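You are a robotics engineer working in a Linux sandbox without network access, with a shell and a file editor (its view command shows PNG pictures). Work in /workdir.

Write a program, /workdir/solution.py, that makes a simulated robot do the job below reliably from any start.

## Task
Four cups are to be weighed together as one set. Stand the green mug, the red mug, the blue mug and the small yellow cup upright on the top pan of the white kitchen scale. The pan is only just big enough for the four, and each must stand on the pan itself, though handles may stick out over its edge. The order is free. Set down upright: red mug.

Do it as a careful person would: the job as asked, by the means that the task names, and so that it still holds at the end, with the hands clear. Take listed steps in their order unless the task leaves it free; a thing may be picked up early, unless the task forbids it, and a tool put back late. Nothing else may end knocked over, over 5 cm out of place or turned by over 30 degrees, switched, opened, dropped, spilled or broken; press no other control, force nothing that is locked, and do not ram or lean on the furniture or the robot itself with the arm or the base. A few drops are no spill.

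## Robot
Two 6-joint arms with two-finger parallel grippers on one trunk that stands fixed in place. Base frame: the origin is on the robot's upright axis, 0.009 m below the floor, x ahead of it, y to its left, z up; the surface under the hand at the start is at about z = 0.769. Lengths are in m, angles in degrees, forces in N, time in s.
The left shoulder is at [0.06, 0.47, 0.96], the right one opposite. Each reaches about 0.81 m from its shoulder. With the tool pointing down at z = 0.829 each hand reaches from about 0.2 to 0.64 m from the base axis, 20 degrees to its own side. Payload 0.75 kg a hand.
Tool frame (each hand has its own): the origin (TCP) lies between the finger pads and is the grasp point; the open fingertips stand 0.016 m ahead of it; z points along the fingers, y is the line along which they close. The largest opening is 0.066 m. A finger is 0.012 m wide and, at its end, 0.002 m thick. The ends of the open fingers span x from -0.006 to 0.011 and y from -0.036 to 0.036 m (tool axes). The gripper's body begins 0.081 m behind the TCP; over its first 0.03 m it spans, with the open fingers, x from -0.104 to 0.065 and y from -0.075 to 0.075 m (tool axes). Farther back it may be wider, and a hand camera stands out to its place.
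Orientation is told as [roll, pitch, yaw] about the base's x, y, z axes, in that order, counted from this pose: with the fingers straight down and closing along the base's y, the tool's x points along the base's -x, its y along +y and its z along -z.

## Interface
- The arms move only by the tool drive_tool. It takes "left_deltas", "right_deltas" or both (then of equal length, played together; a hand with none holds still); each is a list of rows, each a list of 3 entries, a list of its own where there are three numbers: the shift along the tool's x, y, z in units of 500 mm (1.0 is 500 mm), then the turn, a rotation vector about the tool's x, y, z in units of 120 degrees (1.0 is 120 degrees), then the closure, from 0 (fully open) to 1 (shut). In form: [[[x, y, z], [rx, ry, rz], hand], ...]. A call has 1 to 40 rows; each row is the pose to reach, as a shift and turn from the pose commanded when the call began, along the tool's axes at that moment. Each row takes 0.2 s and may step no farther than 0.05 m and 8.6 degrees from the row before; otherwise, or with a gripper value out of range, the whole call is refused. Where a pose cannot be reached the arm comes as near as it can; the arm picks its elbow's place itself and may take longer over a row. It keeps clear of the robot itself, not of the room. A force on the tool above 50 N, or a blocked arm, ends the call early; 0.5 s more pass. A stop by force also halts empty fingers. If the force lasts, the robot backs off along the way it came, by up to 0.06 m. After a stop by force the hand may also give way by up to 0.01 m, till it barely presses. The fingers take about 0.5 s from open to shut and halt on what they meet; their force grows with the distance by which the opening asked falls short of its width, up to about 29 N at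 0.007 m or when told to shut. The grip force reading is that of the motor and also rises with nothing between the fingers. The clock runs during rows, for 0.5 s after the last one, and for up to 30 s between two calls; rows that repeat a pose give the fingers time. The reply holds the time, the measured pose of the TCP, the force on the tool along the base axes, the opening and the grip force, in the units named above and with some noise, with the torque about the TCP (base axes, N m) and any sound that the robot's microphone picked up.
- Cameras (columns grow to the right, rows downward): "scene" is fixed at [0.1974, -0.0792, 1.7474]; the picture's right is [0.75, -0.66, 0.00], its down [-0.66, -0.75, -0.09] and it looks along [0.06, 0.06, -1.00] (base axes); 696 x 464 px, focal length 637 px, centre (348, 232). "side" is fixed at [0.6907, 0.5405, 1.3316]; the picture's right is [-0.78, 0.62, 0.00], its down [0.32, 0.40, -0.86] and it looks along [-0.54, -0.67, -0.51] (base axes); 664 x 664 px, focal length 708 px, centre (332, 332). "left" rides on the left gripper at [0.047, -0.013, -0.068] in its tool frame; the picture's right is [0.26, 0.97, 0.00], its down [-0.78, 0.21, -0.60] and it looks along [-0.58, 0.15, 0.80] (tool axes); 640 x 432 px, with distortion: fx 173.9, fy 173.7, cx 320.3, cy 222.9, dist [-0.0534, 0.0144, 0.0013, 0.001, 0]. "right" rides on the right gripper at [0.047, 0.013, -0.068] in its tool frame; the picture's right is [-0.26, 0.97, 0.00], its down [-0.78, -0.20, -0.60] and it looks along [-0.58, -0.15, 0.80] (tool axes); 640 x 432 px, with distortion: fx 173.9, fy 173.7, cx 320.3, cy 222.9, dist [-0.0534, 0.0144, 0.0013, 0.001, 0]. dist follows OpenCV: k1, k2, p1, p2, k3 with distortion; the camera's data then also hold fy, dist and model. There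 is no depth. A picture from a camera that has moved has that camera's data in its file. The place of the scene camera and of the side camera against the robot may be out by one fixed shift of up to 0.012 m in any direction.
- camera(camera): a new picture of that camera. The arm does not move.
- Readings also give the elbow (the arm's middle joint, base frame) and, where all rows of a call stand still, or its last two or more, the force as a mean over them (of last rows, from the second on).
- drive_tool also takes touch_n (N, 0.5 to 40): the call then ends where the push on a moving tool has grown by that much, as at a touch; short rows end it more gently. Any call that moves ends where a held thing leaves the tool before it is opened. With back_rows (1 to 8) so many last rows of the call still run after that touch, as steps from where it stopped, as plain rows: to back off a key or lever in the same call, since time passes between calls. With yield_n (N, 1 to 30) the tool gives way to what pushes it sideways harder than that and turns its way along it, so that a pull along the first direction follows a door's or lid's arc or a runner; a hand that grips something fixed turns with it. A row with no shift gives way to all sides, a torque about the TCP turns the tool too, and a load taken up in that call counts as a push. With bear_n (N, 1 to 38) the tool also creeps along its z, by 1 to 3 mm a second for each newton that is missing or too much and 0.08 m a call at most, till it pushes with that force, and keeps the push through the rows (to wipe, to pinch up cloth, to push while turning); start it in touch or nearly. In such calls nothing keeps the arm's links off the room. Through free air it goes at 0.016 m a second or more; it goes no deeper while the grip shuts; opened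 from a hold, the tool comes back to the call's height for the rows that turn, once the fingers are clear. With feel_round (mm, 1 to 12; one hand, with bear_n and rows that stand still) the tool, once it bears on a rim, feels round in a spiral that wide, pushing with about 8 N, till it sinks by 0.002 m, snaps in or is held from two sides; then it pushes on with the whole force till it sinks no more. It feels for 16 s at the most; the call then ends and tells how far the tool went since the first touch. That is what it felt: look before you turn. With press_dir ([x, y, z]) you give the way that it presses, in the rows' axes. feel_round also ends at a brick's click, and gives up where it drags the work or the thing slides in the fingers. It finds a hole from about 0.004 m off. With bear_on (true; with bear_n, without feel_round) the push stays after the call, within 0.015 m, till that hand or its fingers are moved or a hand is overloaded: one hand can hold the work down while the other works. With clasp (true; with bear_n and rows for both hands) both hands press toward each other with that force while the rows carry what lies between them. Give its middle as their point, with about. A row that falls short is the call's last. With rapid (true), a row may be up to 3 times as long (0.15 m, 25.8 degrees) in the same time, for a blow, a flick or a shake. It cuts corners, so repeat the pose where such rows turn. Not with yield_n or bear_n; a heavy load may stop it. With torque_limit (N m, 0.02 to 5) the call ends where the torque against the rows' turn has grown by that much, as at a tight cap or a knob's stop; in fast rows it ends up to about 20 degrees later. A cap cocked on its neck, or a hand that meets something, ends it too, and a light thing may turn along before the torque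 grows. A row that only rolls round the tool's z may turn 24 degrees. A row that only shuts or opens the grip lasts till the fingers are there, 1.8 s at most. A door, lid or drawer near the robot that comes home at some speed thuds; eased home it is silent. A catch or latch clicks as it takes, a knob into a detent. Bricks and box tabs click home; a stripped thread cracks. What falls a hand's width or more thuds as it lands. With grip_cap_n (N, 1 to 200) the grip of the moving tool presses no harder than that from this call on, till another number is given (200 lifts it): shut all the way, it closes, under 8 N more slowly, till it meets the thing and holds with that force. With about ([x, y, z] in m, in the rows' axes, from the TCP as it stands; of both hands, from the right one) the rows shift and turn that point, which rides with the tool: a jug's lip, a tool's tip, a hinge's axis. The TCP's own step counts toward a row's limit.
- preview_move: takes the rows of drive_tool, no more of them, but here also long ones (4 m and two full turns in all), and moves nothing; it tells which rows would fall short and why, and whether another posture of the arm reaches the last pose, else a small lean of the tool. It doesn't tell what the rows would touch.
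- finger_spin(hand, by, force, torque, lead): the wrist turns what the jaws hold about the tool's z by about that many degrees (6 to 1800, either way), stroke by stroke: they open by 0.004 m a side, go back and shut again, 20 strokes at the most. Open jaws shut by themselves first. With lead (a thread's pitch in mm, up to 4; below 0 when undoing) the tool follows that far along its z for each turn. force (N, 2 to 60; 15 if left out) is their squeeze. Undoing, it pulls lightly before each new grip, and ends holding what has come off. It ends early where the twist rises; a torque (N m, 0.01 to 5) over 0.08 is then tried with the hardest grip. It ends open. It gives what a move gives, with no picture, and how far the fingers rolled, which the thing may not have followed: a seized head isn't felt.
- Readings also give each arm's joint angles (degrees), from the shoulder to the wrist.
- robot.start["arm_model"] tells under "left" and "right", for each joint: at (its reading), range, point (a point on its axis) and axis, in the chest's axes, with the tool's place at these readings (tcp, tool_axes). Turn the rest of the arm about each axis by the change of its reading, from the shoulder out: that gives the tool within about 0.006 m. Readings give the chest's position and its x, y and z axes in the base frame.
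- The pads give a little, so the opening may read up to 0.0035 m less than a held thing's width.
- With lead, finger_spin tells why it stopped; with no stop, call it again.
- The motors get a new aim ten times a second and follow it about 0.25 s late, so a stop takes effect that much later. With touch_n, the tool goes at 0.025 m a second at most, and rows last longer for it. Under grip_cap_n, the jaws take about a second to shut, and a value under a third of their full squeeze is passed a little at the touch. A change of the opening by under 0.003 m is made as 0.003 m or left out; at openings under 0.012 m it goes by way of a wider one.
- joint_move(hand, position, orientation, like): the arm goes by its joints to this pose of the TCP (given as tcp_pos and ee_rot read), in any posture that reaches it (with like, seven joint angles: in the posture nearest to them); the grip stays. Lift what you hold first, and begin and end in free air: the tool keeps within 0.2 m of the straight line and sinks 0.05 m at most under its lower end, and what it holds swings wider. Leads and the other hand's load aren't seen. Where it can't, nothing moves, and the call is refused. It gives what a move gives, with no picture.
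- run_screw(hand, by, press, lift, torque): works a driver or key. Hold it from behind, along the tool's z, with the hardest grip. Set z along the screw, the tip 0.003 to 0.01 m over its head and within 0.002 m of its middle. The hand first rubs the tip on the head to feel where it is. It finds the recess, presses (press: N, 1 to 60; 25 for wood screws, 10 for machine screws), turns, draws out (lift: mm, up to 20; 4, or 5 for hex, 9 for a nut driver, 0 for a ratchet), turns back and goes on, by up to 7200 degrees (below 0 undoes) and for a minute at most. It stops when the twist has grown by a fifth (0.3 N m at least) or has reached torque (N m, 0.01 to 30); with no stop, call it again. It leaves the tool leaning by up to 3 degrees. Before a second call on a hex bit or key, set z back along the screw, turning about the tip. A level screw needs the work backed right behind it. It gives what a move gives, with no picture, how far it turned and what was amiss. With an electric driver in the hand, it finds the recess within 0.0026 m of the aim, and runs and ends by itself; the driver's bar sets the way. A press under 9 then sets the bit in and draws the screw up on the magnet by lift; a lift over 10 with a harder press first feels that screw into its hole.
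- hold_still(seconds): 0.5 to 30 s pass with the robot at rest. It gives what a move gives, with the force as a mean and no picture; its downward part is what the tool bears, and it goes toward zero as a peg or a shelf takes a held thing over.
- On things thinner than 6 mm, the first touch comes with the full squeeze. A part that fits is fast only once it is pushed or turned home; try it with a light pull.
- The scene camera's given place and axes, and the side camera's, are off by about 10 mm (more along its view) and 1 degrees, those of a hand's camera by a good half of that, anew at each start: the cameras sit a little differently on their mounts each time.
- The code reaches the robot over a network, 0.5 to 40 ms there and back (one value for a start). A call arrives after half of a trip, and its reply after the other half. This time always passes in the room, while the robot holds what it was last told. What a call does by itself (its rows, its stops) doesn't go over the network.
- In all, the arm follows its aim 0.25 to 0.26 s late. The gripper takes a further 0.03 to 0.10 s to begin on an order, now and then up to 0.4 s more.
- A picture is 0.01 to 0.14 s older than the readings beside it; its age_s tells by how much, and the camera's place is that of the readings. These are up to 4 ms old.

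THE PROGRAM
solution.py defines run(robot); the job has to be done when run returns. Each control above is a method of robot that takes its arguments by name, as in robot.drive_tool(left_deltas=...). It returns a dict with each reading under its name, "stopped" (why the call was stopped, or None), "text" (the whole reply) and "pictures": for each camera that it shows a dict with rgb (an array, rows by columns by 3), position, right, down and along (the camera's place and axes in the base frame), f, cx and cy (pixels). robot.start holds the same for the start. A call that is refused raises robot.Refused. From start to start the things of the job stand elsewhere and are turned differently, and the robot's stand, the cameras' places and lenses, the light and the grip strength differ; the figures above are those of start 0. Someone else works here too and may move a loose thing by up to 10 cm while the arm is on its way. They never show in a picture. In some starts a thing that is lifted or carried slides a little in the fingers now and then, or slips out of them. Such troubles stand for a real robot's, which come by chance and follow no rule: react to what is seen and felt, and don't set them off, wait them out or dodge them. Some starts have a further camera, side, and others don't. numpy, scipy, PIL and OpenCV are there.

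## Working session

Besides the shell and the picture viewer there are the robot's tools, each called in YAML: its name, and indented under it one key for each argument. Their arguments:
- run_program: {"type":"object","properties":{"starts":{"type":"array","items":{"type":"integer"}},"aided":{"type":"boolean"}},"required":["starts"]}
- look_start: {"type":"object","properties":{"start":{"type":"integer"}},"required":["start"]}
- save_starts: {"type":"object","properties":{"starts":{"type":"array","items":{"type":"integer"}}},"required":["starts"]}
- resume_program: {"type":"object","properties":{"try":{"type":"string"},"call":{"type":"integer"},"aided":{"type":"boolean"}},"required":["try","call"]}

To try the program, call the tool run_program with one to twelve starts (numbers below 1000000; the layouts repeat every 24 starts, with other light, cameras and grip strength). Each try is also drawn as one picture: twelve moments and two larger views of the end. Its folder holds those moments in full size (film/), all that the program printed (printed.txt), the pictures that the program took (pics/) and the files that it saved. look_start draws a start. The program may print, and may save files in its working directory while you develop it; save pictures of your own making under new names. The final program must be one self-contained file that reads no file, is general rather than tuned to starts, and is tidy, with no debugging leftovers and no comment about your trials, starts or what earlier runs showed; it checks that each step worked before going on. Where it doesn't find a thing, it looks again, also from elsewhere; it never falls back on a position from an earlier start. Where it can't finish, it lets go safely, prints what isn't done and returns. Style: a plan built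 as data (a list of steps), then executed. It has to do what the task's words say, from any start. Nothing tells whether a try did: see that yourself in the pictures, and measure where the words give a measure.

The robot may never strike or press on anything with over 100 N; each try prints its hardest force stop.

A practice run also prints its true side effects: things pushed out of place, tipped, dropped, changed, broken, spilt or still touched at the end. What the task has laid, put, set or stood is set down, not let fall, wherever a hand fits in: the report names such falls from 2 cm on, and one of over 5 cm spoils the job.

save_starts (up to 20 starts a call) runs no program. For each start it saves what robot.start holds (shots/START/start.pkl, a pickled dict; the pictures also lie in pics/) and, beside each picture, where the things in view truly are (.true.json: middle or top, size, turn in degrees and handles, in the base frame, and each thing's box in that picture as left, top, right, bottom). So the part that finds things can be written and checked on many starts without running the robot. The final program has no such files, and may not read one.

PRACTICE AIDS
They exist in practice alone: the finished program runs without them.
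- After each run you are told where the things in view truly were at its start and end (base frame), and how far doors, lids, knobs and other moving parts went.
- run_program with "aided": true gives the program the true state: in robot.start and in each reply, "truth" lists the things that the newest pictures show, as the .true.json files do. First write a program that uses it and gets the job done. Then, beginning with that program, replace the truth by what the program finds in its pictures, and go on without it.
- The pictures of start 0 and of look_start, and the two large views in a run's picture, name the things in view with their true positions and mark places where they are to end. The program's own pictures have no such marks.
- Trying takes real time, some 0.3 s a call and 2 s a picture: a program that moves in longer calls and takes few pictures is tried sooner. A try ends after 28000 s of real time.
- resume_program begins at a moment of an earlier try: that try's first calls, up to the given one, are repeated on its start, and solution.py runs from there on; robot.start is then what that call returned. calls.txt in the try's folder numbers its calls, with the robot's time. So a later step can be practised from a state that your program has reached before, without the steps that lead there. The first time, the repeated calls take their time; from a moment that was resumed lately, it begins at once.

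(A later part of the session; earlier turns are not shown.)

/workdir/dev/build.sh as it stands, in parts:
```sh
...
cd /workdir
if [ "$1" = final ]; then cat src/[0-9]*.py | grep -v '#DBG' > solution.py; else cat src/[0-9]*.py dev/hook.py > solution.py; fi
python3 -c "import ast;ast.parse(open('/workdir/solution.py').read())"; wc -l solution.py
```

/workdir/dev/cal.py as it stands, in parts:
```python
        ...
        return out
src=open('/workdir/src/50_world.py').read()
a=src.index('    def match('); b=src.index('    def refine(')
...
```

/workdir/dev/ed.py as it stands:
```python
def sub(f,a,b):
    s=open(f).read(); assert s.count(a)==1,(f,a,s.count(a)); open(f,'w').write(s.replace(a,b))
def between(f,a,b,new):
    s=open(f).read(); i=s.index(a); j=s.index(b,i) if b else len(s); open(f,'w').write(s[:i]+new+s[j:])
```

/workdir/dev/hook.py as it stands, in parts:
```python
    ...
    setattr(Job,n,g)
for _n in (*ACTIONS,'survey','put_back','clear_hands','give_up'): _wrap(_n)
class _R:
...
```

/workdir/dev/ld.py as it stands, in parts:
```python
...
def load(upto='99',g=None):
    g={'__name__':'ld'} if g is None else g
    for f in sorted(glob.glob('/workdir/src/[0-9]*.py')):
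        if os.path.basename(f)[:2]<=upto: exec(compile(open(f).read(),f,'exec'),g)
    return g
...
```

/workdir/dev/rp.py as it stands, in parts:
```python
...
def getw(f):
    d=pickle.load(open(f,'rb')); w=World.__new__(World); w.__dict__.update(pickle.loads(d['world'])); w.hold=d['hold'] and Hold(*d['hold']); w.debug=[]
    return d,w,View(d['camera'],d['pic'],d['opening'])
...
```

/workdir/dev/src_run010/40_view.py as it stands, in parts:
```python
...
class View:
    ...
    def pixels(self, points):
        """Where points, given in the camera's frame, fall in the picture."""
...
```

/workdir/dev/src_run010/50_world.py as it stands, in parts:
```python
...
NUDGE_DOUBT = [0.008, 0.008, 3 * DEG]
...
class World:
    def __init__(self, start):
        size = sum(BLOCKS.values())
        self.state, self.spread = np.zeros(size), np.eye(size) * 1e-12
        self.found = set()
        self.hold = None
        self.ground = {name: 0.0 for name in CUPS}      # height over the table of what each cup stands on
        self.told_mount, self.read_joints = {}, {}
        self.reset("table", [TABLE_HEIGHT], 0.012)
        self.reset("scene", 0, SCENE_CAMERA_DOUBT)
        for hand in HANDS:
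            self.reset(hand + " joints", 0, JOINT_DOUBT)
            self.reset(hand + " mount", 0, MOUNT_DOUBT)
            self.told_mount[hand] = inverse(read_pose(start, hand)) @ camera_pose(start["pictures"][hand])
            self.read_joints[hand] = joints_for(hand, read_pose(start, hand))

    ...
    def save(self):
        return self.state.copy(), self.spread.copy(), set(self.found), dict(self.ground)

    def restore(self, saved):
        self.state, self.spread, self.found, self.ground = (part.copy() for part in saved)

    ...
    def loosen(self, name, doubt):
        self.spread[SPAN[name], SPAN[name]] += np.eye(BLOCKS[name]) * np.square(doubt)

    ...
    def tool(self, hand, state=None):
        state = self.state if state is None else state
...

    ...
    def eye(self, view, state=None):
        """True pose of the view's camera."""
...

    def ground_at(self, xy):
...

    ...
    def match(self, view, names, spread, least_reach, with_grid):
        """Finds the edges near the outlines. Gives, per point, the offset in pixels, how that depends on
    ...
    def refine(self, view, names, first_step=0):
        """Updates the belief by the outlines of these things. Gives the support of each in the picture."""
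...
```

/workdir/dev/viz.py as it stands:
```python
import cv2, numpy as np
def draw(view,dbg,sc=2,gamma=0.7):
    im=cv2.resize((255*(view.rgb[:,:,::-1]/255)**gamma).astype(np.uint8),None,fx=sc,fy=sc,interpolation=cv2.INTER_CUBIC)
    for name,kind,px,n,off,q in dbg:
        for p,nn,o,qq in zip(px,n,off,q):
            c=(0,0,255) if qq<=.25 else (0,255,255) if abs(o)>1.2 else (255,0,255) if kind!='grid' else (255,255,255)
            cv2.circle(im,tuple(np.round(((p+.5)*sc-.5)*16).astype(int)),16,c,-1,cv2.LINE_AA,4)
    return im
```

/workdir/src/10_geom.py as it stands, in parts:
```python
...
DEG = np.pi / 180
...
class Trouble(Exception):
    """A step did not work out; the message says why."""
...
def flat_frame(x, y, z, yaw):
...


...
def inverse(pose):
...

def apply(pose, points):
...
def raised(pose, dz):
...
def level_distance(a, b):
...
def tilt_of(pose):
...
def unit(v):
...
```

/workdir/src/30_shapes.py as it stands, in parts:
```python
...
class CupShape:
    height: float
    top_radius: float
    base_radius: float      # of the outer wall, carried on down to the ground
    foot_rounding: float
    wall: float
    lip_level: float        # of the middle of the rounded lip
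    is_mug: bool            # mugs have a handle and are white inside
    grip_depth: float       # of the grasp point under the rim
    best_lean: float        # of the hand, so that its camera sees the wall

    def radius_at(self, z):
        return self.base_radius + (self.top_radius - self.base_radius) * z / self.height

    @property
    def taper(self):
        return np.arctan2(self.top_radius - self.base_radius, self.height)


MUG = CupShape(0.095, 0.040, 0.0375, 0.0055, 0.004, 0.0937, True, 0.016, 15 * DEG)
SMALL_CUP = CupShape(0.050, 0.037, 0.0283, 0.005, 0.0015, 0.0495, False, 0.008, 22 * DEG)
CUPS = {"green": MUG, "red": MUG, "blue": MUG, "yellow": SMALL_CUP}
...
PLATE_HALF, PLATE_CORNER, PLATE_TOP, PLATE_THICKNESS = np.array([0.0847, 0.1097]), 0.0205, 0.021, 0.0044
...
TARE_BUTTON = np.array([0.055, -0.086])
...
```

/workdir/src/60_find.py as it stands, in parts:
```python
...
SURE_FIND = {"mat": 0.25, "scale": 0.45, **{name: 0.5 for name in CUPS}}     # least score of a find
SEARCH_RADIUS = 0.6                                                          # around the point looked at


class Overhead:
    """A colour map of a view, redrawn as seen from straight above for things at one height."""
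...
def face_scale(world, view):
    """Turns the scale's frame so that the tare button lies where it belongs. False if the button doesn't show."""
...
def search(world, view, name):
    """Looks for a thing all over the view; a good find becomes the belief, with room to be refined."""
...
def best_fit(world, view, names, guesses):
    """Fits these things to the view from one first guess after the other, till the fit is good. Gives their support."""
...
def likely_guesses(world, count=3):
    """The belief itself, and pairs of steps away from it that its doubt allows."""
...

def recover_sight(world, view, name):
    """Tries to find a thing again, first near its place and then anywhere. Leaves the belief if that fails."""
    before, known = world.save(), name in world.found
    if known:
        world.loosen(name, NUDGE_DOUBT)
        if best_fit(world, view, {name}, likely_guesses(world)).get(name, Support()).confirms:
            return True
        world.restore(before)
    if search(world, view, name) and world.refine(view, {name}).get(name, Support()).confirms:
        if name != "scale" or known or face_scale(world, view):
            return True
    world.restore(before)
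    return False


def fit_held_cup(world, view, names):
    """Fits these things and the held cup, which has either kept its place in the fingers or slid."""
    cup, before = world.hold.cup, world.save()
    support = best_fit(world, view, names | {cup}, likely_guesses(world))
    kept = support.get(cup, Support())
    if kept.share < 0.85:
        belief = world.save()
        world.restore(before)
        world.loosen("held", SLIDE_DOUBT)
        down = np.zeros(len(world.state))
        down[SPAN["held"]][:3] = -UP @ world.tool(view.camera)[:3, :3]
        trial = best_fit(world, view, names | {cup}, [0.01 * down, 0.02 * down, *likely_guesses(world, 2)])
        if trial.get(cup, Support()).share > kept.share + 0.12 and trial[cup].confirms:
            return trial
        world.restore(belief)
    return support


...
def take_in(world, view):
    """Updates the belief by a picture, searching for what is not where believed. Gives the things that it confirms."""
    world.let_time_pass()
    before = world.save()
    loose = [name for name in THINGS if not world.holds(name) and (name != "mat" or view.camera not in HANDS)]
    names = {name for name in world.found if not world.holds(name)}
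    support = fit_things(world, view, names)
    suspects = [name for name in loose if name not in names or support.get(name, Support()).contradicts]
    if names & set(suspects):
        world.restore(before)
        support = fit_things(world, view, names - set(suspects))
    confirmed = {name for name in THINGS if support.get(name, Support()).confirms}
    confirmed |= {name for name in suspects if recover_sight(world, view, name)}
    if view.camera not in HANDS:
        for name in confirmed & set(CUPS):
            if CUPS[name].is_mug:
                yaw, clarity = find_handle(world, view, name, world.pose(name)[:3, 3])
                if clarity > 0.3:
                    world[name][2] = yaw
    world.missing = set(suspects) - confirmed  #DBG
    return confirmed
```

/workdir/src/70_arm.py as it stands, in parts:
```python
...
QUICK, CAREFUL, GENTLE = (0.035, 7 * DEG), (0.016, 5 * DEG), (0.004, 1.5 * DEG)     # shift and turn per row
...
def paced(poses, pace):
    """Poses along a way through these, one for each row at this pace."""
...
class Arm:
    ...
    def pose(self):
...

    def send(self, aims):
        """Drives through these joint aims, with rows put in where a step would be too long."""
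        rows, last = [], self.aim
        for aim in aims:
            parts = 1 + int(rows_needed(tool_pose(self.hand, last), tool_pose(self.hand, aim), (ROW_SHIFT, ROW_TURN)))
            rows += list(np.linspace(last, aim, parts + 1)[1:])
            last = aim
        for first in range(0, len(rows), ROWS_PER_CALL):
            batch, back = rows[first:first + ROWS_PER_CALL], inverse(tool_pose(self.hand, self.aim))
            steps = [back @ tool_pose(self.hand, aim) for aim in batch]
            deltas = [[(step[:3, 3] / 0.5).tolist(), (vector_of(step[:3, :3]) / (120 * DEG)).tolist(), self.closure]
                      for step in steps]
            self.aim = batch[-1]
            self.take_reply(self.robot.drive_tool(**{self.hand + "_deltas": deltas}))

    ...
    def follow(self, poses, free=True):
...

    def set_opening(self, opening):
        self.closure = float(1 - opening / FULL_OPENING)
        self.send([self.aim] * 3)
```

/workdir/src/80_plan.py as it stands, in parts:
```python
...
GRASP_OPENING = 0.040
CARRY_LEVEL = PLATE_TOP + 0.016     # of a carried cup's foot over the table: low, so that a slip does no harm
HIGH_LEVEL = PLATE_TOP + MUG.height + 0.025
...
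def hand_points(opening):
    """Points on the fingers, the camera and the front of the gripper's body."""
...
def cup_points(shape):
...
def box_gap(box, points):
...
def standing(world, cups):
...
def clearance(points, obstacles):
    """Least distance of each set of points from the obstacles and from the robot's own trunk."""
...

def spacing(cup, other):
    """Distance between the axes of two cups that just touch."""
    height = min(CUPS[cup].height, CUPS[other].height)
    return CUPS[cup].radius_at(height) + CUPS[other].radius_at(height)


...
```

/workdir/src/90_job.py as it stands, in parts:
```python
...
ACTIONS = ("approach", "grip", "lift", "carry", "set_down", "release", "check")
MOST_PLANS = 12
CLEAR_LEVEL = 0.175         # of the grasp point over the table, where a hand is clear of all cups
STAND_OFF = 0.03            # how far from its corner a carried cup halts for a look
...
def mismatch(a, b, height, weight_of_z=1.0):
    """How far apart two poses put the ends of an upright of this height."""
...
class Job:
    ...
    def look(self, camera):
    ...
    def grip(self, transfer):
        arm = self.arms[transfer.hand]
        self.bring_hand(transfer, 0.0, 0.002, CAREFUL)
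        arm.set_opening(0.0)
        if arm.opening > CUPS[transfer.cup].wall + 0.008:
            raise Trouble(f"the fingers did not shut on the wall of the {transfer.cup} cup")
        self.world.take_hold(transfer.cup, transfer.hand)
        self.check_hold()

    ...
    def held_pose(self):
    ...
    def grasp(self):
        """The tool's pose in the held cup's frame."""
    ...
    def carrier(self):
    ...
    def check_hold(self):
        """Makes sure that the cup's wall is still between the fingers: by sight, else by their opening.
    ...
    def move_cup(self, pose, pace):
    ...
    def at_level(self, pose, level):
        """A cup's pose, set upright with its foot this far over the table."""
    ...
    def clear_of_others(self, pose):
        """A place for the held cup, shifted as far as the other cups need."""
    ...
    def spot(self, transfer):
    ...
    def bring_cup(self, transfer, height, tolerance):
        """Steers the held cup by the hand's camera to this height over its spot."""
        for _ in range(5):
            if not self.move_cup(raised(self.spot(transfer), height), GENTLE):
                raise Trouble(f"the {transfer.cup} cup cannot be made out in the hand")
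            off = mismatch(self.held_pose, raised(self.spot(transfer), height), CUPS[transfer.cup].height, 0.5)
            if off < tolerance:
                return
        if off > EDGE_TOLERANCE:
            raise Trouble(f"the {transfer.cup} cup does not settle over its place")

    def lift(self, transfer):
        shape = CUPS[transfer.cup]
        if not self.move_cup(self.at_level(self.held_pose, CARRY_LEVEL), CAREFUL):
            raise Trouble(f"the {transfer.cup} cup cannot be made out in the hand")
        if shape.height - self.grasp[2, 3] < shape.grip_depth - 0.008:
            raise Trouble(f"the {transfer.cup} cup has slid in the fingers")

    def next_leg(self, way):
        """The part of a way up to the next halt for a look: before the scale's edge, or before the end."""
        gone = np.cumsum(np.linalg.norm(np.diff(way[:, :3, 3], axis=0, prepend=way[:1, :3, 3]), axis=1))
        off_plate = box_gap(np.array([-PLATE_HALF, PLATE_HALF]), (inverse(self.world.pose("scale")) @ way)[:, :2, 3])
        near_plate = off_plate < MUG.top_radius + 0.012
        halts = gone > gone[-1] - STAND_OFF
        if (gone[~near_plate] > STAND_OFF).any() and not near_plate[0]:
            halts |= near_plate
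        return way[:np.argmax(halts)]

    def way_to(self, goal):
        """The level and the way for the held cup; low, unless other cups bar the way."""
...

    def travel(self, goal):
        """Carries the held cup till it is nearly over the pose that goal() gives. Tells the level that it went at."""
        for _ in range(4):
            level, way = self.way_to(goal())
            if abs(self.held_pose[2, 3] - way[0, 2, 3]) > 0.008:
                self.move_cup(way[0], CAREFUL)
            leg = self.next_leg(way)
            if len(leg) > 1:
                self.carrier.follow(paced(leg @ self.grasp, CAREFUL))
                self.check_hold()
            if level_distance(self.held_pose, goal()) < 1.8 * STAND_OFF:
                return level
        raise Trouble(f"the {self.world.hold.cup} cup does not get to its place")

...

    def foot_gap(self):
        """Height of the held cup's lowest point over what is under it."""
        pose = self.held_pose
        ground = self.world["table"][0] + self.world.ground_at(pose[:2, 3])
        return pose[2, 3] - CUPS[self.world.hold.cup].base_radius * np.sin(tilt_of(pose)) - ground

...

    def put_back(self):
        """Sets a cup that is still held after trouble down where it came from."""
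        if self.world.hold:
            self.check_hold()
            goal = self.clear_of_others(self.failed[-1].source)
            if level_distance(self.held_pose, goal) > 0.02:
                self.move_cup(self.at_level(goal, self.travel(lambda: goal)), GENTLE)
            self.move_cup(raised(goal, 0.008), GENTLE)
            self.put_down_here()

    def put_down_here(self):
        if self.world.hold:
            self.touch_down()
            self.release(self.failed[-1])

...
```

View /tmp/m.png

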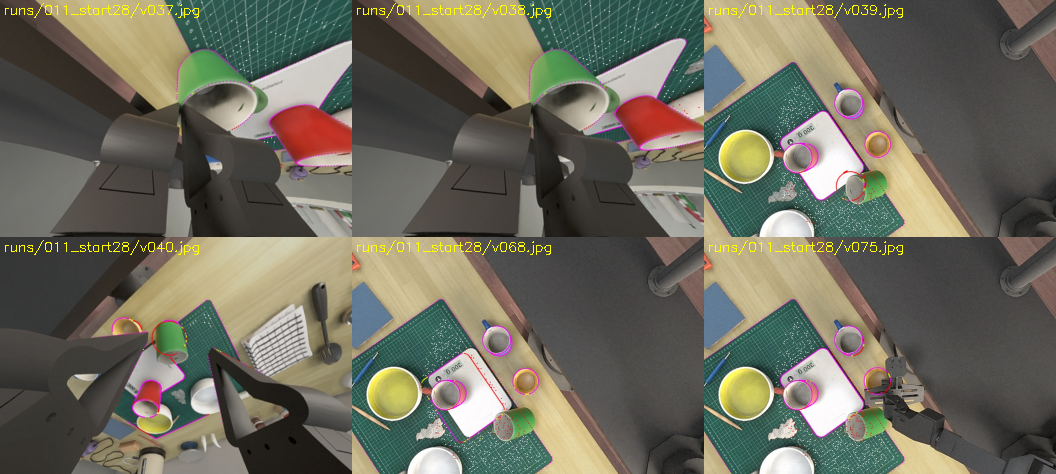

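```bash
cd /workdir && export OMP_NUM_THREADS=1; cat > dev/sl.py <<'E'
"""slides: jumps of the held state"""
import re,glob,sys,numpy as np
np.set_printoptions(precision=0,suppress=True)
for f in sorted(sum((glob.glob(p+'/trace.txt') for p in sys.argv[1].split(',')),[])):
    prev=None
    for l in open(f):
        if not l.startswith(' '):
            w=l.split()
            if w[0]=='grip': prev=None
            if w[0]!='TROUBLE': step=' '.join(w[:2])
            if 'left the tool' in l: print(f.split('/')[1],step,'OUT')
        m=re.search(r'(v\d+) [lr] .*held=\[(.*?)\].*sc=\[(.*?)\](.*)',l)
        if m:
            h=np.array(m[2].split(),float)
            if prev is not None and (abs(h-prev)[:3].max()>2.5 or abs(h-prev)[3:5].max()>2.5): print(f.split('/')[1],step,m[1],h-prev,'est z',m[3].split()[2],m[4])
            prev=h
E
python3 dev/sl.py 'runs/009*,runs/01*'; python3 dev/sm.py 'runs/011*' | cut -c1-150; grep -B14 "TROUBLE the yellow" runs/011_start23/trace.txt | cut -c1-200
```

```text
009_start0 carry red v9 [ 0.  0.  1. -0. -3.  0.] est z 16.8  true=[ -69.4 -179.7   12. ] 3
009_start3 carry green v35 [ 0.  0.  1. -0. -3. -1.] est z 14.7  true=[40.6 39.3  8. ] 4
010_start10 lift blue v7 [-1.  2. -1.  3. -1.  1.] est z 15.3  true=[-163.4  -84.1   13. ] 3
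010_start12 lift green v7 [3. 2. 3. 5. 5. 1.] est z 14.5  true=[-178.   226.2    6. ] 6
010_start14 lift blue v42 [ 2.  0. 14. -2. -0.  2.] est z -0.4  true=[-156.5  -89.2   -5. ] 3
010_start17 carry red v12 [ 0. -0.  1. -1. -6.  0.] est z 16.2  true=[ 20.5 -61.1   7. ] 6
010_start17 lift green v25 [-0.  0.  0. -1. -3.  0.] est z 10.7  true=[-156.   201.5    8. ] 3
010_start18 lift green v7 [ 2.  0. 16.  1.  0. -2.] est z -1.2  true=[-150.6  184.4   -4. ] 2
010_start18 carry red v38 [ 0. -0.  1. -1. -4.  0.] est z 13.7  true=[ -70.7 -179.2    6. ] 5
010_start19 carry red v9 [ 0.  3. -3. -2. -1.  0.] est z 17.9  true=[ -66.6 -182.2   14. ] 3
010_start20 lift green v7 [ 7.  2. 17. -1.  1.  2.] est z -2.2  true=[-174.1  200.9  -11. ] 6
010_start20 carry blue v35 [ 0.  0.  6.  1. -5.  0.] est z 11.9  true=[  9.6 -53.5   7. ] 5
011_start22 lift red v22 [ 2.  0. 15. -2. -3.  3.] est z -2.2  true=[-157.5 -235.3  -10. ] 5
011_start22 lift red v36 [ 0.  0.  1. -0. -3.  1.] est z 13.9  true=[-184.9 -290.1    7. ] 4
011_start22 carry green v55 [ 0. -0.  1. -1. -4.  1.] est z 13.3  true=[-44.   44.3   9. ] 4
011_start26 carry green v61 [ 3.  0. 19.  2.  1. -2.] est z 0.3  true=[-56.8  69.4  -2. ] 1
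011_start28 lift red v9 [ 2.  1. 17. -3. -6.  3.] est z -4.7  true=[-186.5 -279.8  -15. ] 7
011_start28 carry green v37 [ 4. -0. 21.  3. -0. -3.] est z -6.4  true=[-90.2 147.9 -11. ] 3
011_start28 carry green OUT
011_start28 carry red v95 [ 4.  2. 16.  4.  1. -1.] est z -5.  true=[-155.1   52.7  -21. ] 0
011_start28 carry red v143 [ 5. -1. 22.  0.  0.  1.] est z -3.1  true=[-154.9  -89.3  -21. ] 0
011_start28 carry red v144 [  8.   2.  -3. -10.  -3. -10.] est z 5.8  true=[-154.9  -89.3  -21. ] 0
011_start30 carry blue v46 [-0. -2. -3.  1.  1. -2.] est z 19.6  true=[-74.8 -52.   17. ] 2
011_start21 59 looks (-38,34,0|0)w (-43,-42,0|0)r (40,-41,0|0)m (42,43,0|0)m op [5.0, 4.9, 5.2, 2.7] cost ['0.0', '0.0', '0.7', '0.1']
011_start22 75 looks (43,40,0|0)w (-40,-40,0|0)r (43,-42,0|0)m (-41,43,0|0)m op [3.7, 3.7, 3.7, 3.7, 4.1] cost ['0.0', '0.0', '0.0', '0.0', '0.0', '0.
011_start23 74 looks (-41,43,0|0)w (42,-42,0|0)r (-43,-39,0|0)m (41,42,0|0)m op [5.0, 4.5, 1.9, 3.6, 4.5] cost ['0.1', '0.0', '1.2', '0.0', '0.3']
011_start24 66 looks (41,41,0|0)w (-41,-39,0|0)r (41,-41,0|0)m (-42,42,0|0)m op [5.2, 3.2, 4.9, 4.1] cost ['0.1', '0.1', '0.1', '0.1', '0.2']
011_start26 67 looks (43,42,0|0)w (-42,-40,0|0)r (41,-42,0|0)m (-38,43,0|0)m op [5.2, 2.9, 4.6, 3.8] cost ['0.0', '0.6', '0.0', '0.0']
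011_start28 151 looks (-155,53,-21|0)w (-155,-89,-21|0)r (213,-206,-18|0)m (-35,137,-51|41)m op [5.4, 5.4, 4.3, 3.2, 7.3, 6.7, 5.7] cost ['0.1', '0.1'
011_start30 69 looks (-41,40,0|0)w (-39,-39,0|0)r (41,-39,0|0)m (39,42,0|0)m op [5.0, 5.2, 4.2, 4.0] cost ['0.0', '0.1', '0.0', '0.0']
011_start35 60 looks (40,-41,0|0)w (42,42,0|0)r (-43,-40,0|0)m (-43,42,0|0)m op [4.3, 5.3, 5.3, 3.7] cost ['0.7', '0.3', '0.2', '0.2']
011_start40 61 looks (-41,42,0|0)w (40,-40,0|0)r (-43,-43,0|0)m (43,43,0|0)m op [5.3, 4.6, 4.6, 3.2] cost ['0.1', '0.1', '0.2', '0.5', '0.4']
011_start44 64 looks (-42,42,0|0)w (39,-41,0|0)r (-43,-37,0|0)m (42,41,0|0)m op [4.8, 4.1, 4.1, 3.9] cost ['0.0', '0.1', '0.1', '0.2']
011_start45 57 looks (-42,43,0|0)w (-42,-40,0|0)r (41,-42,0|0)m (41,41,0|0)m op [4.1, 4.1, 4.9, 3.1] cost ['0.0', '0.0', '0.7', '0.1']
011_start47 58 looks (-40,40,0|0)w (41,-41,0|0)r (-42,-40,0|0)m (44,41,0|0)m op [5.2, 5.1, 2.7, 3.7] cost ['0.1', '0.0', '1.3', '0.2']
  v39 l [b86:1.0 g58:0.9 m105:1.0 s102:1.0 y58:0.9] miss= dT=[ 0.4 -0.1  0.4] held=[ 0.2  0.8  0.6  1.3 -1.4  2. ] tilt=0.1 sc=[-42.   41.   16.2] true=[-43.4  42.9  16. ] 1
set_down yellow 2 left 1.2
  mv l n5 dq=[ 0.1  0.8  0.4  0.  -1.3 -0. ] miss=[0.09, 0.03, -0.19, -0.42, 0.25, 0.42] [-0.  -0.4  0.5] op=0.0019 t=153.9
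  v40 l [b75:1.0 g61:0.9 m107:1.0 s98:1.0 y58:1.0] miss= dT=[-0.3  0.1  0.2] held=[ 0.2  0.8  0.8  1.3 -1.5  2. ] tilt=0.2 sc=[-41.7  41.2   8.5] true=[-43.4  42.9   9. ] 1
  mv l n5 dq=[-0.   1.1  0.4  0.  -1.5 -0. ] miss=[-0.03, -0.19, 0.1, 0.01, -0.09, 0.01] [-0.1 -0.3  1.1] op=0.0019 t=156.1
  v41 l [b65:0.8 g63:0.9 m89:1.0 s93:1.0 y58:0.9] miss= dT=[-0.   0.  -0.1] held=[ 0.1  0.8  0.8  1.3 -1.6  2. ] tilt=0.2 sc=[-41.4  41.   -0.8] true=[-43.4  42.9  -1. ] 1
release yellow 2 left 1.2
  v42 l [b29:0.8 m129:0.9 s120:1.0 y73:0.9] miss= dT=[-0.9  4.1  1.3]
  mv l n12 dq=[  0.  -10.2  -8.2   0.   18.5  -0. ] miss=[0.15, 0.11, -0.01, -0.18, -0.05, 0.12] [ 0.6  0.3 -0.8] op=0.04 t=161.6
  v43 l [b116:0.9 g71:0.8 m241:0.9 s170:1.0 y90:1.0] miss= dT=[-0.1  0.1  1. ]
check yellow 2 left 1.2
survey
  mv l n24 dq=[ 80.9 -35.8  10.8  -1.9  34.7  69.7] miss=[-0.09, -0.1, 0.28, -0.2, -0.38, 0.02] [ 0.8 -0.8 -1. ] op=0.04 t=167.6
  v44 s [b161:1.0 g142:0.9 m147:1.0 r163:0.9 s185:1.0 y110:1.0] miss=
TROUBLE the yellow cup does not stand in its corner
```

```bash
cd /workdir && export OMP_NUM_THREADS=1; cat > dev/rl.py <<'E'
"""shift of the cup on release, in the tool's level axes"""
import sys; sys.path.insert(0,'dev')
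from rp import *
def tp(d,c,near):
    nm={'yellow':'weighing cup','blue':'rinsing mug'}.get(c,'mug'); L=[]
    for t in d['truth'] or []:
        if t['name']==nm:
            a=np.radians(t['yaw']); L.append((np.array(t['centre'][:2])-(0.018*np.array([np.cos(a),np.sin(a)]) if 'mug' in nm else 0),t))
    return min(L,key=lambda r:np.linalg.norm(r[0]-near)) if L else None
M=[]
for run in sorted(sum((glob.glob(p) for p in sys.argv[1].split(',')),[])):
    fs=sorted(glob.glob(run+'/v*.pkl')); D=[pickle.load(open(f,'rb')) for f in fs]
    for i in range(1,len(D)-1):
        if D[i-1]['hold'] and not D[i]['hold'] and D[i]['camera']!='scene':
            d,w,v=getw(fs[i-1]); c=w.hold.cup; P=w.pose(c); T=w.tool(w.hold.hand)
            a,b,e=(tp(D[k],c,P[:2,3]) for k in (i-1,i,i+1))
            if not(a and b and e): continue
            out=unit((T-P)[:2,3]); R=np.array([out,unit(T[:2,0])])
            if c=='yellow': print(fs[i][5:],'open',1e3*R@(b[0]-a[0]),'rise',1e3*R@(e[0]-b[0]),'tilt',a[1]['tilt'],b[1]['tilt'],'dyaw',b[1]['yaw']-a[1]['yaw'],'op',d['opening'],'lean',round(np.degrees(np.arcsin(-T[2,0]))))
            else: M.append(1e3*R@(e[0]-a[0]))
print(np.mean(M,0),np.std(M,0),np.abs(M).max(0))
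E
python3 dev/rl.py 'runs/009*,runs/01*'
```

```text
009_start0/v033.pkl open [0. 0.] rise [0. 0.] tilt 0 0 dyaw 0.0 op 0.0036 lean 24
009_start1/v053.pkl open [0. 0.] rise [0. 0.] tilt 0 0 dyaw 0.0 op 0.0041 lean 24
009_start3/v070.pkl open [0. 0.] rise [0. 0.] tilt 0 0 dyaw 0.0 op 0.0023 lean 12
009_start5/v058.pkl open [0. 0.] rise [0. 0.] tilt 1 0 dyaw 0.0 op 0.0031 lean 4
009_start7/v015.pkl open [0. 0.] rise [0. 0.] tilt 0 0 dyaw 0.0 op 0.0031 lean 25
009_start8/v044.pkl open [0. 0.] rise [0. 0.] tilt 0 0 dyaw 0.0 op 0.0037 lean 25
010_start10/v034.pkl open [ 0.8 -0.6] rise [0. 0.] tilt 1 0 dyaw 0.0 op 0.0026 lean 23
010_start11/v016.pkl open [-0.1 -1. ] rise [0. 0.] tilt 0 0 dyaw 0.0 op 0.0035 lean 24
010_start12/v047.pkl open [0. 0.] rise [0. 0.] tilt 1 0 dyaw -1.0 op 0.0032 lean 24
010_start13/v014.pkl open [0. 0.] rise [0. 0.] tilt 0 0 dyaw 0.0 op 0.0034 lean 24
010_start14/v072.pkl open [-4.  -0.6] rise [0. 0.] tilt 1 0 dyaw 3.0 op 0.0035 lean 25
010_start14/v086.pkl open [1.  0.9] rise [0. 0.] tilt 1 0 dyaw 1.0 op 0.0026 lean 25
010_start15/v050.pkl open [0. 0.] rise [0. 0.] tilt 0 0 dyaw 0.0 op 0.0037 lean 25
010_start16/v031.pkl open [0. 0.] rise [0. 0.] tilt 3 0 dyaw -1.0 op 0.0024 lean 12
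010_start17/v060.pkl open [0. 0.] rise [0. 0.] tilt 0 0 dyaw 0.0 op 0.0034 lean 24
010_start18/v059.pkl open [0. 0.] rise [0. 0.] tilt 1 0 dyaw -1.0 op 0.0033 lean 15
010_start19/v058.pkl open [0. 0.] rise [0. 0.] tilt 0 0 dyaw 0.0 op 0.004 lean 24
010_start20/v053.pkl open [-1.3 -0.4] rise [0. 0.] tilt 2 0 dyaw 0.0 op 0.0038 lean 25
010_start9/v064.pkl open [0. 0.] rise [0. 0.] tilt 0 0 dyaw 0.0 op 0.0029 lean 22
011_start21/v057.pkl open [-9.2  1.3] rise [0. 0.] tilt 1 0 dyaw -5.0 op 0.0027 lean 23
011_start22/v014.pkl open [0. 0.] rise [0. 0.] tilt 1 0 dyaw 0.0 op 0.0037 lean 24
011_start23/v042.pkl open [-16.2   0.6] rise [0. 0.] tilt 1 0 dyaw -1.0 op 0.0019 lean 3
011_start23/v056.pkl open [0. 0.] rise [0. 0.] tilt 1 0 dyaw 0.0 op 0.0036 lean 24
011_start24/v030.pkl open [0. 0.] rise [0. 0.] tilt 1 0 dyaw 0.0 op 0.0029 lean 24
011_start26/v035.pkl open [0. 0.] rise [0. 0.] tilt 0 0 dyaw 0.0 op 0.0029 lean 15
011_start28/v084.pkl open [0. 0.] rise [0. 0.] tilt 0 0 dyaw 0.0 op 0.003 lean 23
011_start30/v067.pkl open [0. 0.] rise [0. 0.] tilt 0 0 dyaw 0.0 op 0.004 lean 24
011_start35/v015.pkl open [0. 0.] rise [0. 0.] tilt 0 0 dyaw 0.0 op 0.004 lean 33
011_start40/v059.pkl open [0. 0.] rise [0. 0.] tilt 1 0 dyaw 0.0 op 0.0032 lean 15
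011_start44/v045.pkl open [-0.9  0.5] rise [0. 0.] tilt 0 0 dyaw 0.0 op 0.0041 lean 24
011_start45/v055.pkl open [0. 0.] rise [0. 0.] tilt 0 0 dyaw 0.0 op 0.0029 lean 24
011_start47/v040.pkl open [0. 0.] rise [0. 0.] tilt 0 0 dyaw 0.0 op 0.0027 lean 15
[ 0.  -0.1] [0.9 0.9] [7. 6.]
```

```bash
cd /workdir && export OMP_NUM_THREADS=1; cat > dev/su.py <<'E'
"""support of true things in survey views, by contour kind"""
import sys; sys.path.insert(0,'dev')
from rp import *
import re
def one(f):
    d,w,v=getw(f); conf=take_in(w,v); sup=w.refine(v,w.found); out={}
    for name,kind,px,n,off,q in w.debug:
        if kind=='white' and name in CUPS: out[name+' rim']=(((q>.25)&(abs(off)<1.6)).sum(),len(q))
    out.update({k:(s.matched,s.expected) for k,s in sup.items()}); return f,d['camera']=='scene',out
if __name__=='__main__':
    fs=[]
    for r in sorted(sum((glob.glob(p) for p in sys.argv[1].split(',')),[])):
        if r.endswith('011_start28'): continue
        step=None
        for l in open(r+'/trace.txt'):
            if not l.startswith(' '): step=l.split()[0]; k=0
            m=re.match(r'  v(\d+) ',l)
            if m:
                if step in('survey','approach') and k==0: fs.append(f'{r}/v{int(m[1]):03d}.pkl')
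                k+=1
    from multiprocessing import Pool
    R=Pool(2).map(one,fs,4)
    for sc in (True,False):
        for k in sorted({k for r in R for k in r[2]}):
            X=[(r[2][k][0]/r[2][k][1],r[0][5:]) for r in R if r[1]==sc and k in r[2] and r[2][k][1]>=40]
            if X: print('scene' if sc else 'hand ',k,len(X),np.percentile([x[0]*100 for x in X],[0,2,10,25,50]),min(X)[1])
E
time python3 dev/su.py 'runs/009*,runs/01*'
```

```text
scene blue 183 [57.8 79.6 83.7 88.6 93.7] 011_start21/v046.pkl
scene blue rim 183 [53.6 68.  79.7 94.2 97.7] 011_start21/v046.pkl
scene green 183 [40.3 72.2 86.6 92.7 96.5] 010_start15/v021.pkl
scene green rim 183 [ 32.1  63.1  89.7  98.7 100. ] 010_start15/v021.pkl
scene mat 183 [73.4 74.7 78.7 87.4 96.4] 010_start13/v051.pkl
scene red 183 [61.4 82.7 91.7 95.6 97.4] 010_start10/v054.pkl
scene red rim 183 [ 56.8  68.8  89.5  95.1 100. ] 011_start21/v018.pkl
scene scale 183 [ 98.9  99.8 100.  100.  100. ] 011_start40/v048.pkl
scene yellow 183 [80.9 85.9 90.  93.8 97.3] 010_start12/v019.pkl
hand  blue 101 [68.6 70.2 83.  90.3 96.1] 009_start3/v045.pkl
hand  blue rim 85 [64.6 66.1 73.5 86.8 97.5] 011_start24/v033.pkl
hand  green 87 [59.8 63.8 79.  86.7 94.3] 009_start3/v045.pkl
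hand  green rim 69 [27.7 34.7 58.  82.4 97.5] 010_start18/v049.pkl
hand  left 26 [69.4 70.3 72.3 74.6 85.3] 009_start5/v045.pkl
hand  mat 127 [45.6 56.9 70.3 80.5 87.9] 010_start11/v019.pkl
hand  red 89 [84.  89.2 93.9 97.1 99. ] 010_start17/v049.pkl
hand  red rim 59 [ 80.3  84.8  90.1  97.1 100. ] 010_start17/v049.pkl
hand  right 26 [84.1 85.  87.5 90.2 93.2] 011_start44/v048.pkl
hand  scale 126 [ 97.8  98.4 100.  100.  100. ] 010_start19/v020.pkl
hand  yellow 93 [78.1 82.1 90.  93.3 98. ] 010_start20/v042.pkl
real	2m36.967s
user	5m0.619s
sys	0m7.717s
```

```bash
cd /workdir && export OMP_NUM_THREADS=1; cat > dev/cr.py <<'E'
"""crops round a thing: cr.py name files..."""
import sys; sys.path.insert(0,'dev')
from rp import *
T=[]
for f in sys.argv[2:]:
    d,w,v=getw(f); take_in(w,v); sup=w.refine(v,w.found); print(f,{k:(s.matched,s.expected) for k,s in sup.items()})
    c=v.pixels(apply(inverse(w.eye(v))@w.pose(sys.argv[1]),np.array([0,0,.05]))); o=c-90; k=3
    im=cv2.warpAffine(v.rgb[:,:,::-1].astype(np.uint8),np.array([[k,0,-o[0]*k],[0,k,-o[1]*k]]),(540,540),flags=cv2.INTER_CUBIC); raw=im.copy()
    for name,kind,px,n,off,q in w.debug:
        if kind!='grid':
            for p,oo,qq in zip(px,off,q): cv2.circle(im,tuple(int(x) for x in (p-o)*k*16),20,(0,0,255) if qq<=.25 else (0,255,255) if abs(oo)>1.6 else (255,0,255),-1,cv2.LINE_AA,4)
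    T.append(np.vstack([raw,im]))
cv2.imwrite('/tmp/m.png',np.hstack(T))
E
python3 dev/cr.py scale runs/010_start15/v021.pkl runs/011_start21/v046.pkl runs/010_start10/v054.pkl
```

```text
runs/010_start15/v021.pkl {'mat': (118, 118), 'yellow': (110, 110), 'red': (158, 159), 'scale': (243, 243), 'blue': (104, 113), 'green': (27, 67)}
runs/011_start21/v046.pkl {'mat': (197, 253), 'yellow': (100, 110), 'red': (88, 96), 'scale': (151, 151), 'blue': (63, 109), 'green': (123, 131)}
runs/010_start10/v054.pkl {'mat': (270, 327), 'yellow': (68, 79), 'red': (51, 83), 'scale': (178, 178), 'blue': (95, 115), 'green': (165, 165)}
```

View /tmp/m.png

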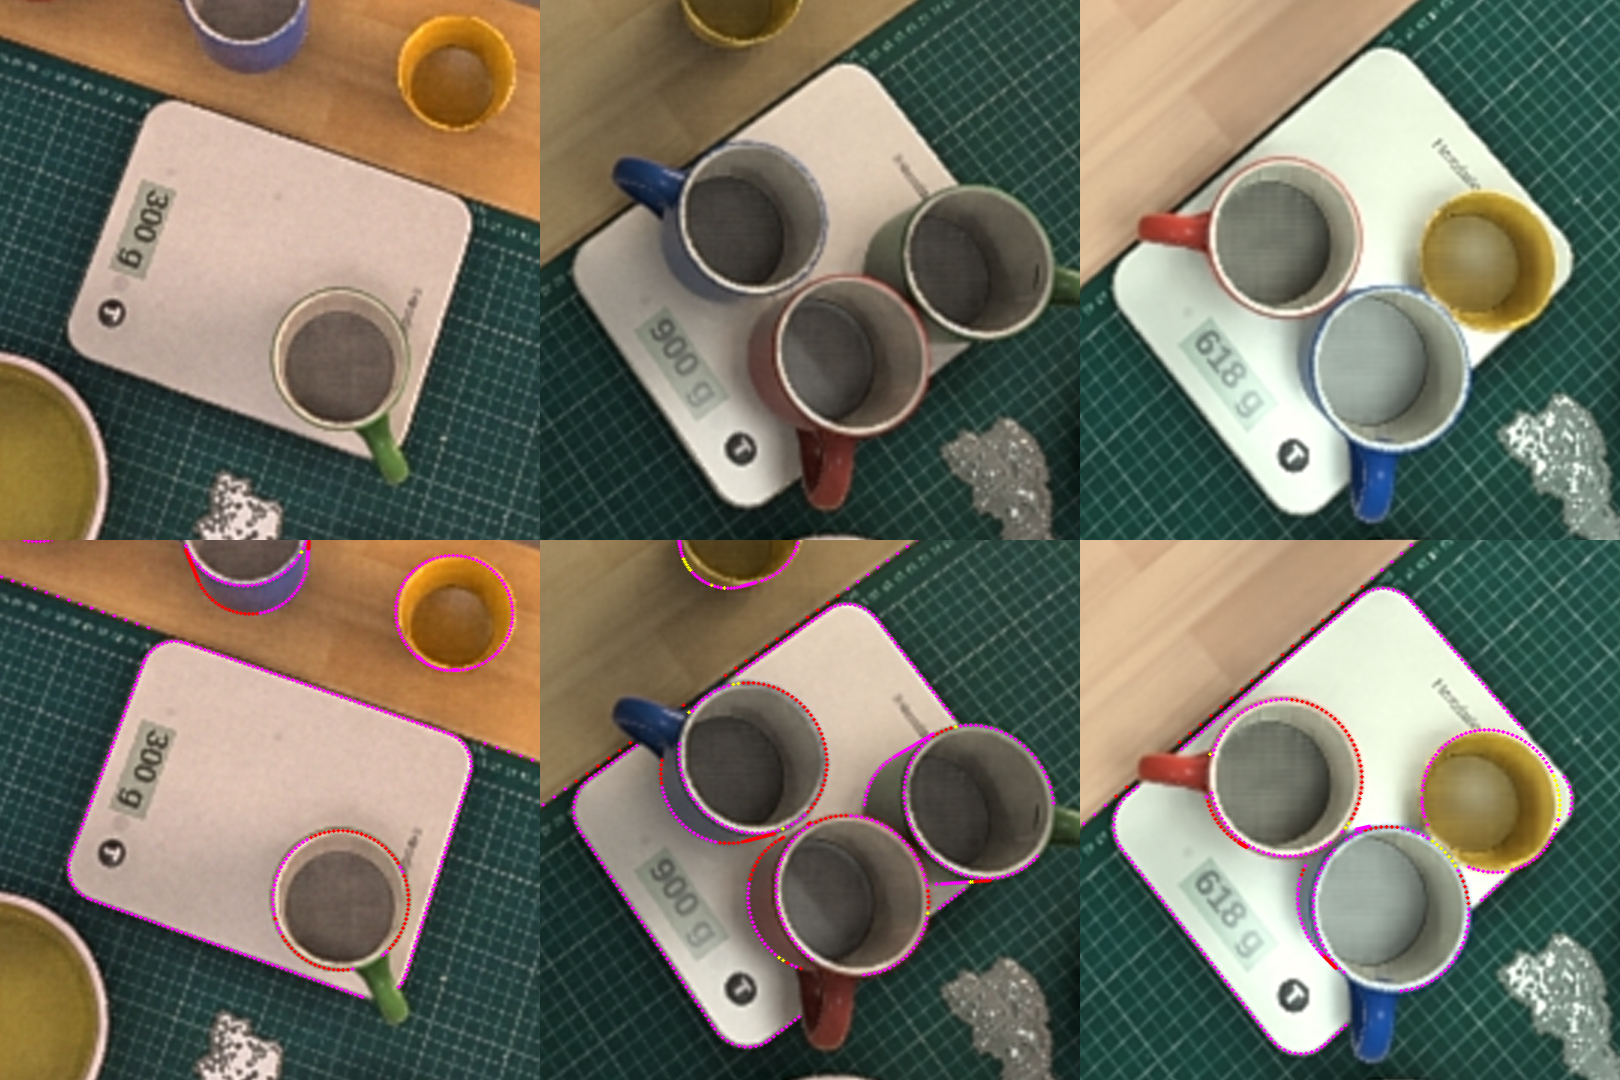

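```bash
cd /workdir && export OMP_NUM_THREADS=1; awk 'FNR==1{f=FILENAME} /^[a-z]/{s=$1} / [lr] \[.*miss=[a-z]*s/{print f,s,$0}' runs/009*/trace.txt runs/01*/trace.txt | grep -v start28 | cut -c1-130
cat > /tmp/e.py <<'E'
import sys; sys.path.insert(0,'dev')
from ed import *
P='src/80_plan.py'; J='src/90_job.py'; F='src/60_find.py'; W='src/50_world.py'; A='src/70_arm.py'; S='src/30_shapes.py'
sub(S,'True, 0.016, 15 * DEG)','True, 0.022, 200, 15 * DEG)')
sub(S,'False, 0.008, 22 * DEG)','False, 0.008, 10, 22 * DEG)')
sub(S,'''    best_lean: float ''','''    grip_force: float       # at most
    best_lean: float ''')
sub(F,'''SEARCH_RADIUS = 0.6                                                          # around the point looked at
''','''SEARCH_RADIUS = 0.6                                                          # around the point looked at
# How many points of its outline, and what share of those in view, have to fit before a thing gets a new place.
PROOF = {"mat": (40, 0.55), "scale": (80, 0.8), **{name: (40, 0.62) for name in CUPS}}
''')
between(F,'def recover_sight','def fit_held_cup','''def proves(support, name):
    count, share = PROOF[name]
    return name in support and support[name].matched >= count and support[name].share >= share


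def recover_sight(world, view, name):
    """Tries to find a thing again, first near its place and then anywhere. Leaves the belief if that fails."""
    before, known = world.save(), name in world.found
    if known:
        world.loosen(name, NUDGE_DOUBT)
        if proves(best_fit(world, view, {name}, likely_guesses(world)), name):
            return True
        world.restore(before)
    if search(world, view, name) and proves(best_fit(world, view, {name}, likely_guesses(world, 1)), name):
        if name != "scale" or known or face_scale(world, view):
            return True
    world.restore(before)
    return False


''')
sub(F,'    world.missing = set(suspects) - confirmed  #DBG\n','    world.missing = set(suspects) - confirmed\n')
sub(W,'''        self.found = set()
''','''        self.found = set()
        self.missing = set()        # things that the latest picture did not show where it should have
''')
sub(P,"CARRY_LEVEL = PLATE_TOP + 0.016     # of a carried cup's foot over the table: low, so that a slip does no harm",
      "CARRY_LEVEL = PLATE_TOP + 0.027     # of a carried cup's foot over the table: low, yet clear of the scale if it sags")
sub(P,'''def spacing(cup, other):''','''def off_plate(world, poses):
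    """How far outside the edge of the scale's plate these poses lie; below zero they are over it."""
    return box_gap(np.array([-PLATE_HALF, PLATE_HALF]), (inverse(world.pose("scale")) @ poses)[..., :2, 3])


def spacing(cup, other):''')
sub(J,'''        off_plate = box_gap(np.array([-PLATE_HALF, PLATE_HALF]), (inverse(self.world.pose("scale")) @ way)[:, :2, 3])
        near_plate = off_plate < MUG.top_radius + 0.012
''','''        near_plate = off_plate(self.world, way) < MUG.top_radius + 0.008
''')
between(J,'    def lift(self','    def next_leg','''    def insist_on_firm_hold(self):
        cup = self.world.hold.cup
        if self.grasp[2, 3] > CUPS[cup].height - CUPS[cup].grip_depth + 0.009:
            raise Trouble(f"the {cup} cup has slid in the fingers")

    def lift(self, transfer):
        if not self.move_cup(self.at_level(self.held_pose, CARRY_LEVEL), CAREFUL):
            raise Trouble(f"the {transfer.cup} cup cannot be made out in the hand")
        self.insist_on_firm_hold()

''')
between(J,'    def travel(self','    def foot_gap','''    def go_one_leg(self, goal):
        """Carries the held cup toward a goal as far as the next halt. Gives the level that it went at."""
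        level, way = self.way_to(goal)
        if abs(self.held_pose[2, 3] - way[0, 2, 3]) > 0.008:
            self.move_cup(way[0], CAREFUL)
        leg = self.next_leg(way)
        if len(leg) > 1:
            self.carrier.follow(paced(leg @ self.grasp, CAREFUL))
            self.check_hold()
        return level

    def is_near(self, goal):
        return level_distance(self.held_pose, goal) < 1.8 * STAND_OFF

    def carry(self, transfer):
        self.look("scene")
        for _ in range(MOST_LEGS):
            level = self.go_one_leg(self.spot(transfer))
            if self.is_near(self.spot(transfer)):
                for height in np.arange(level - PLATE_TOP - 0.008, 0.012, -0.03):
                    self.bring_cup(transfer, height, 0.004)
                return
            self.insist_on_firm_hold()
        raise Trouble(f"the {transfer.cup} cup does not get to its place")

''')
sub(J,'''            off = mismatch(self.held_pose, raised''','''            if "scale" in self.world.missing:
                raise Trouble("the scale is not where it was")
            off = mismatch(self.held_pose, raised''')
sub(J,'MOST_PLANS = 12\n','MOST_PLANS, MOST_LEGS = 14, 4\n')
between(J,'    def put_back(self','    def put_down_here','''    def can_rest_at(self, pose):
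        """Whether the held cup would stand on even ground here, clear of the other cups and the tare button."""
        cup, outside = self.world.hold.cup, off_plate(self.world, pose)
        points = np.vstack([cup_points(CUPS[cup]), apply(self.grasp, hand_points(GRASP_OPENING))])
        button = self.world.pose("scale") @ flat_frame(*TARE_BUTTON, 0, 0)
        return ((outside > MUG.top_radius or outside < -0.03) and level_distance(pose, button) > 0.055
                and clearance(apply(pose, points), standing(self.world, set(CUPS) - {cup})) > 0)

    def put_aside(self):
        """Sets a cup that is still held after trouble down: where it is, if it can, else where it came from."""
        if self.world.hold:
            self.check_hold()
            goal = self.at_level(self.held_pose, self.world.ground_at(self.held_pose[:2, 3]))
            if not self.can_rest_at(goal):
                goal = self.clear_of_others(self.failed[-1].source)
                for _ in range(MOST_LEGS):
                    level = self.go_one_leg(goal)
                    if self.is_near(goal):
                        break
                self.move_cup(self.at_level(goal, level), GENTLE)
            if self.foot_gap() > 0.012 or tilt_of(self.held_pose) > 2 * DEG:
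                self.move_cup(raised(goal, 0.006), GENTLE)
            self.put_down_here()

''')
s=open(J).read().replace('put_back','put_aside'); open(J,'w').write(s)
sub(J,'        arm.set_opening(0.0)\n','        arm.set_opening(0.0, CUPS[transfer.cup].grip_force)\n')
sub(A,'''    def send(self, aims):''','''    def send(self, aims, **options):''')
sub(A,'''**{self.hand + "_deltas": deltas}))''','''**{self.hand + "_deltas": deltas}, **options))''')
sub(A,'''    def set_opening(self, opening):''','''    def set_opening(self, opening, force=200):''')
sub(A,'''self.send([self.aim] * 3)''','''self.send([self.aim] * 3, grip_cap_n=force)''')
sub('dev/hook.py',"'put_back'","'put_aside'")
E
python3 /tmp/e.py && dev/build.sh && (python3 dev/a19.py 0 12 > /tmp/o1 & python3 dev/a19.py 12 24 >/tmp/o2; wait; cat /tmp/o1 /tmp/o2)
```

```text
1750 solution.py
0 r1R c0.1 l15 y0 r15/17 w0.29 | y0L c0.0 l25 y315 r14/16 w0.21 | b3R c0.1 l15 y0 r21/22 w0.12 | g2L c0.2 l15 y-15 r19/20 w0.20 9
1 g0R c0.0 l15 y0 r27/23 w0.26 | r1R c0.0 l15 y0 r24/19 w0.29 | y2R c0.0 l25 y255 r35/29 w0.13 | b3R c0.1 l15 y0 r32/21 w0.12 9
2 r1R c0.0 l15 y0 r17/13 w0.28 | y0L c1.5 l5 y330 r22/22 w0.20 | b3R c0.1 l15 y0 r23/32 w0.14 | g2L c0.1 l15 y0 r30/16 w0.19 9
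3 r1R c0.0 l15 y0 r16/16 w0.29 | g0L c0.3 l15 y0 r25/23 w0.25 | b3R c0.1 l15 y0 r18/23 w0.12 | y2L c1.5 l5 y240 r25/31 w0.12 9
4 r1R c0.2 l15 y0 r25/18 w0.33 | g0L c0.8 l15 y-15 r14/18 w0.28 | b3R c0.1 l15 y0 r20/26 w0.12 | y2R c1.0 l15 y165 r24/17 w0.12 9
5 r1R c0.0 l15 y0 r15/23 w0.27 | g0R c0.1 l15 y0 r12/24 w0.25 | b3R c0.3 l15 y0 r11/20 w0.12 | y2L c1.5 l5 y255 r26/17 w0.12 9
6 r1R c0.0 l15 y0 r20/17 w0.29 | g0R c0.0 l15 y0 r14/17 w0.25 | b3R c0.0 l15 y0 r40/14 w0.13 | y2L c0.0 l25 y240 r21/16 w0.14 8
7 y0L c0.0 l25 y315 r15/22 w0.20 | r1L c0.0 l15 y0 r19/15 w0.29 | g2L c0.3 l15 y0 r20/15 w0.24 | b3L c0.1 l15 y0 r26/25 w0.12 9
8 g0L c0.0 l15 y0 r21/15 w0.26 | r1R c0.2 l15 y-15 r14/14 w0.29 | y2R c0.0 l25 y210 r16/17 w0.14 | b3R c0.1 l15 y0 r29/27 w0.12 8
9 r1R c0.0 l15 y0 r25/18 w0.29 | g0R c0.0 l15 y0 r25/17 w0.25 | b3R c0.0 l15 y0 r30/22 w0.13 | y2R c0.0 l25 y195 r30/18 w0.12 9
10 b1L c1.2 l35 y-15 r24/12 w0.20 | g0L c0.2 l15 y15 r15/15 w0.25 | r3R c0.1 l15 y0 r23/17 w0.21 | y2L c0.0 l25 y240 r21/27 w0.14 8
11 y1R c0.6 l34 y60 r12/14 w0.25 | b0L c0.2 l15 y15 r16/15 w0.26 | r3R c0.2 l15 y0 r32/16 w0.23 | g2L c0.2 l15 y-15 r17/29 w0.20 8
12 g0L c0.1 l15 y0 r14/18 w0.28 | r1R c0.1 l15 y-15 r15/16 w0.29 | y2R c0.1 l15 y210 r17/15 w0.12 | b3R c0.1 l15 y0 r27/30 w0.12 9
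13 y0L c0.0 l25 y330 r22/16 w0.18 | r1R c0.5 l25 y0 r29/12 w0.29 | g2L c0.1 l15 y-15 r17/14 w0.20 | b3R c0.1 l15 y0 r30/24 w0.12 9
14 r1R c0.0 l15 y0 r15/22 w0.29 | g0L c0.2 l15 y0 r15/14 w0.26 | b3R c0.1 l15 y0 r19/29 w0.12 | y2R c0.8 l15 y165 r24/21 w0.11 9
15 g0L c0.1 l15 y0 r14/15 w0.26 | b1R c1.3 l35 y15 r14/13 w0.20 | y2L c0.0 l25 y255 r22/17 w0.11 | r3R c0.2 l15 y15 r19/15 w0.23 8
16 b1R c0.2 l15 y-15 r21/15 w0.20 | g0L c0.3 l15 y15 r19/25 w0.25 | r3R c0.5 l15 y-15 r21/18 w0.32 | y2L c1.5 l5 y225 r21/32 w0.12 9
17 r1R c0.0 l15 y0 r20/17 w0.29 | g0R c0.1 l15 y0 r12/16 w0.25 | b3R c0.1 l15 y0 r40/13 w0.12 | y2L c0.0 l25 y240 r26/20 w0.13 9
18 g0L c0.9 l15 y-15 r19/18 w0.24 | r1R c0.1 l15 y0 r14/13 w0.29 | y2R c0.5 l15 y210 r25/18 w0.11 | b3R c0.1 l15 y0 r25/31 w0.12 9
19 r1R c0.0 l15 y0 r31/19 w0.29 | g0R c0.0 l15 y0 r32/17 w0.26 | b3R c0.0 l15 y0 r33/18 w0.12 | y2R c0.0 l25 y240 r28/29 w0.13 9
20 g0L c0.0 l15 y0 r16/23 w0.27 | r1R c0.2 l15 y0 r14/13 w0.29 | y2L c0.1 l25 y270 r32/22 w0.15 | b3R c0.1 l15 y0 r27/26 w0.12 9
21 r1L c0.0 l15 y0 r16/15 w0.28 | g0L c0.0 l15 y0 r26/15 w0.25 | b3L c0.7 l15 y-15 r22/31 w0.15 | y2L c0.1 l25 y165 r19/20 w0.12 8
22 y0R c0.0 l25 y330 r18/18 w0.20 | r1R c0.0 l15 y0 r28/16 w0.29 | g2R c0.0 l15 y0 r14/33 w0.19 | b3R c0.1 l15 y0 r32/24 w0.14 9
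23 g0L c0.1 l15 y15 r14/14 w0.25 | r1R c0.1 l15 y-15 r13/13 w0.27 | y2L c1.5 l5 y225 r16/28 w0.11 | b3R c0.1 l15 y0 r27/27 w0.12 9
```

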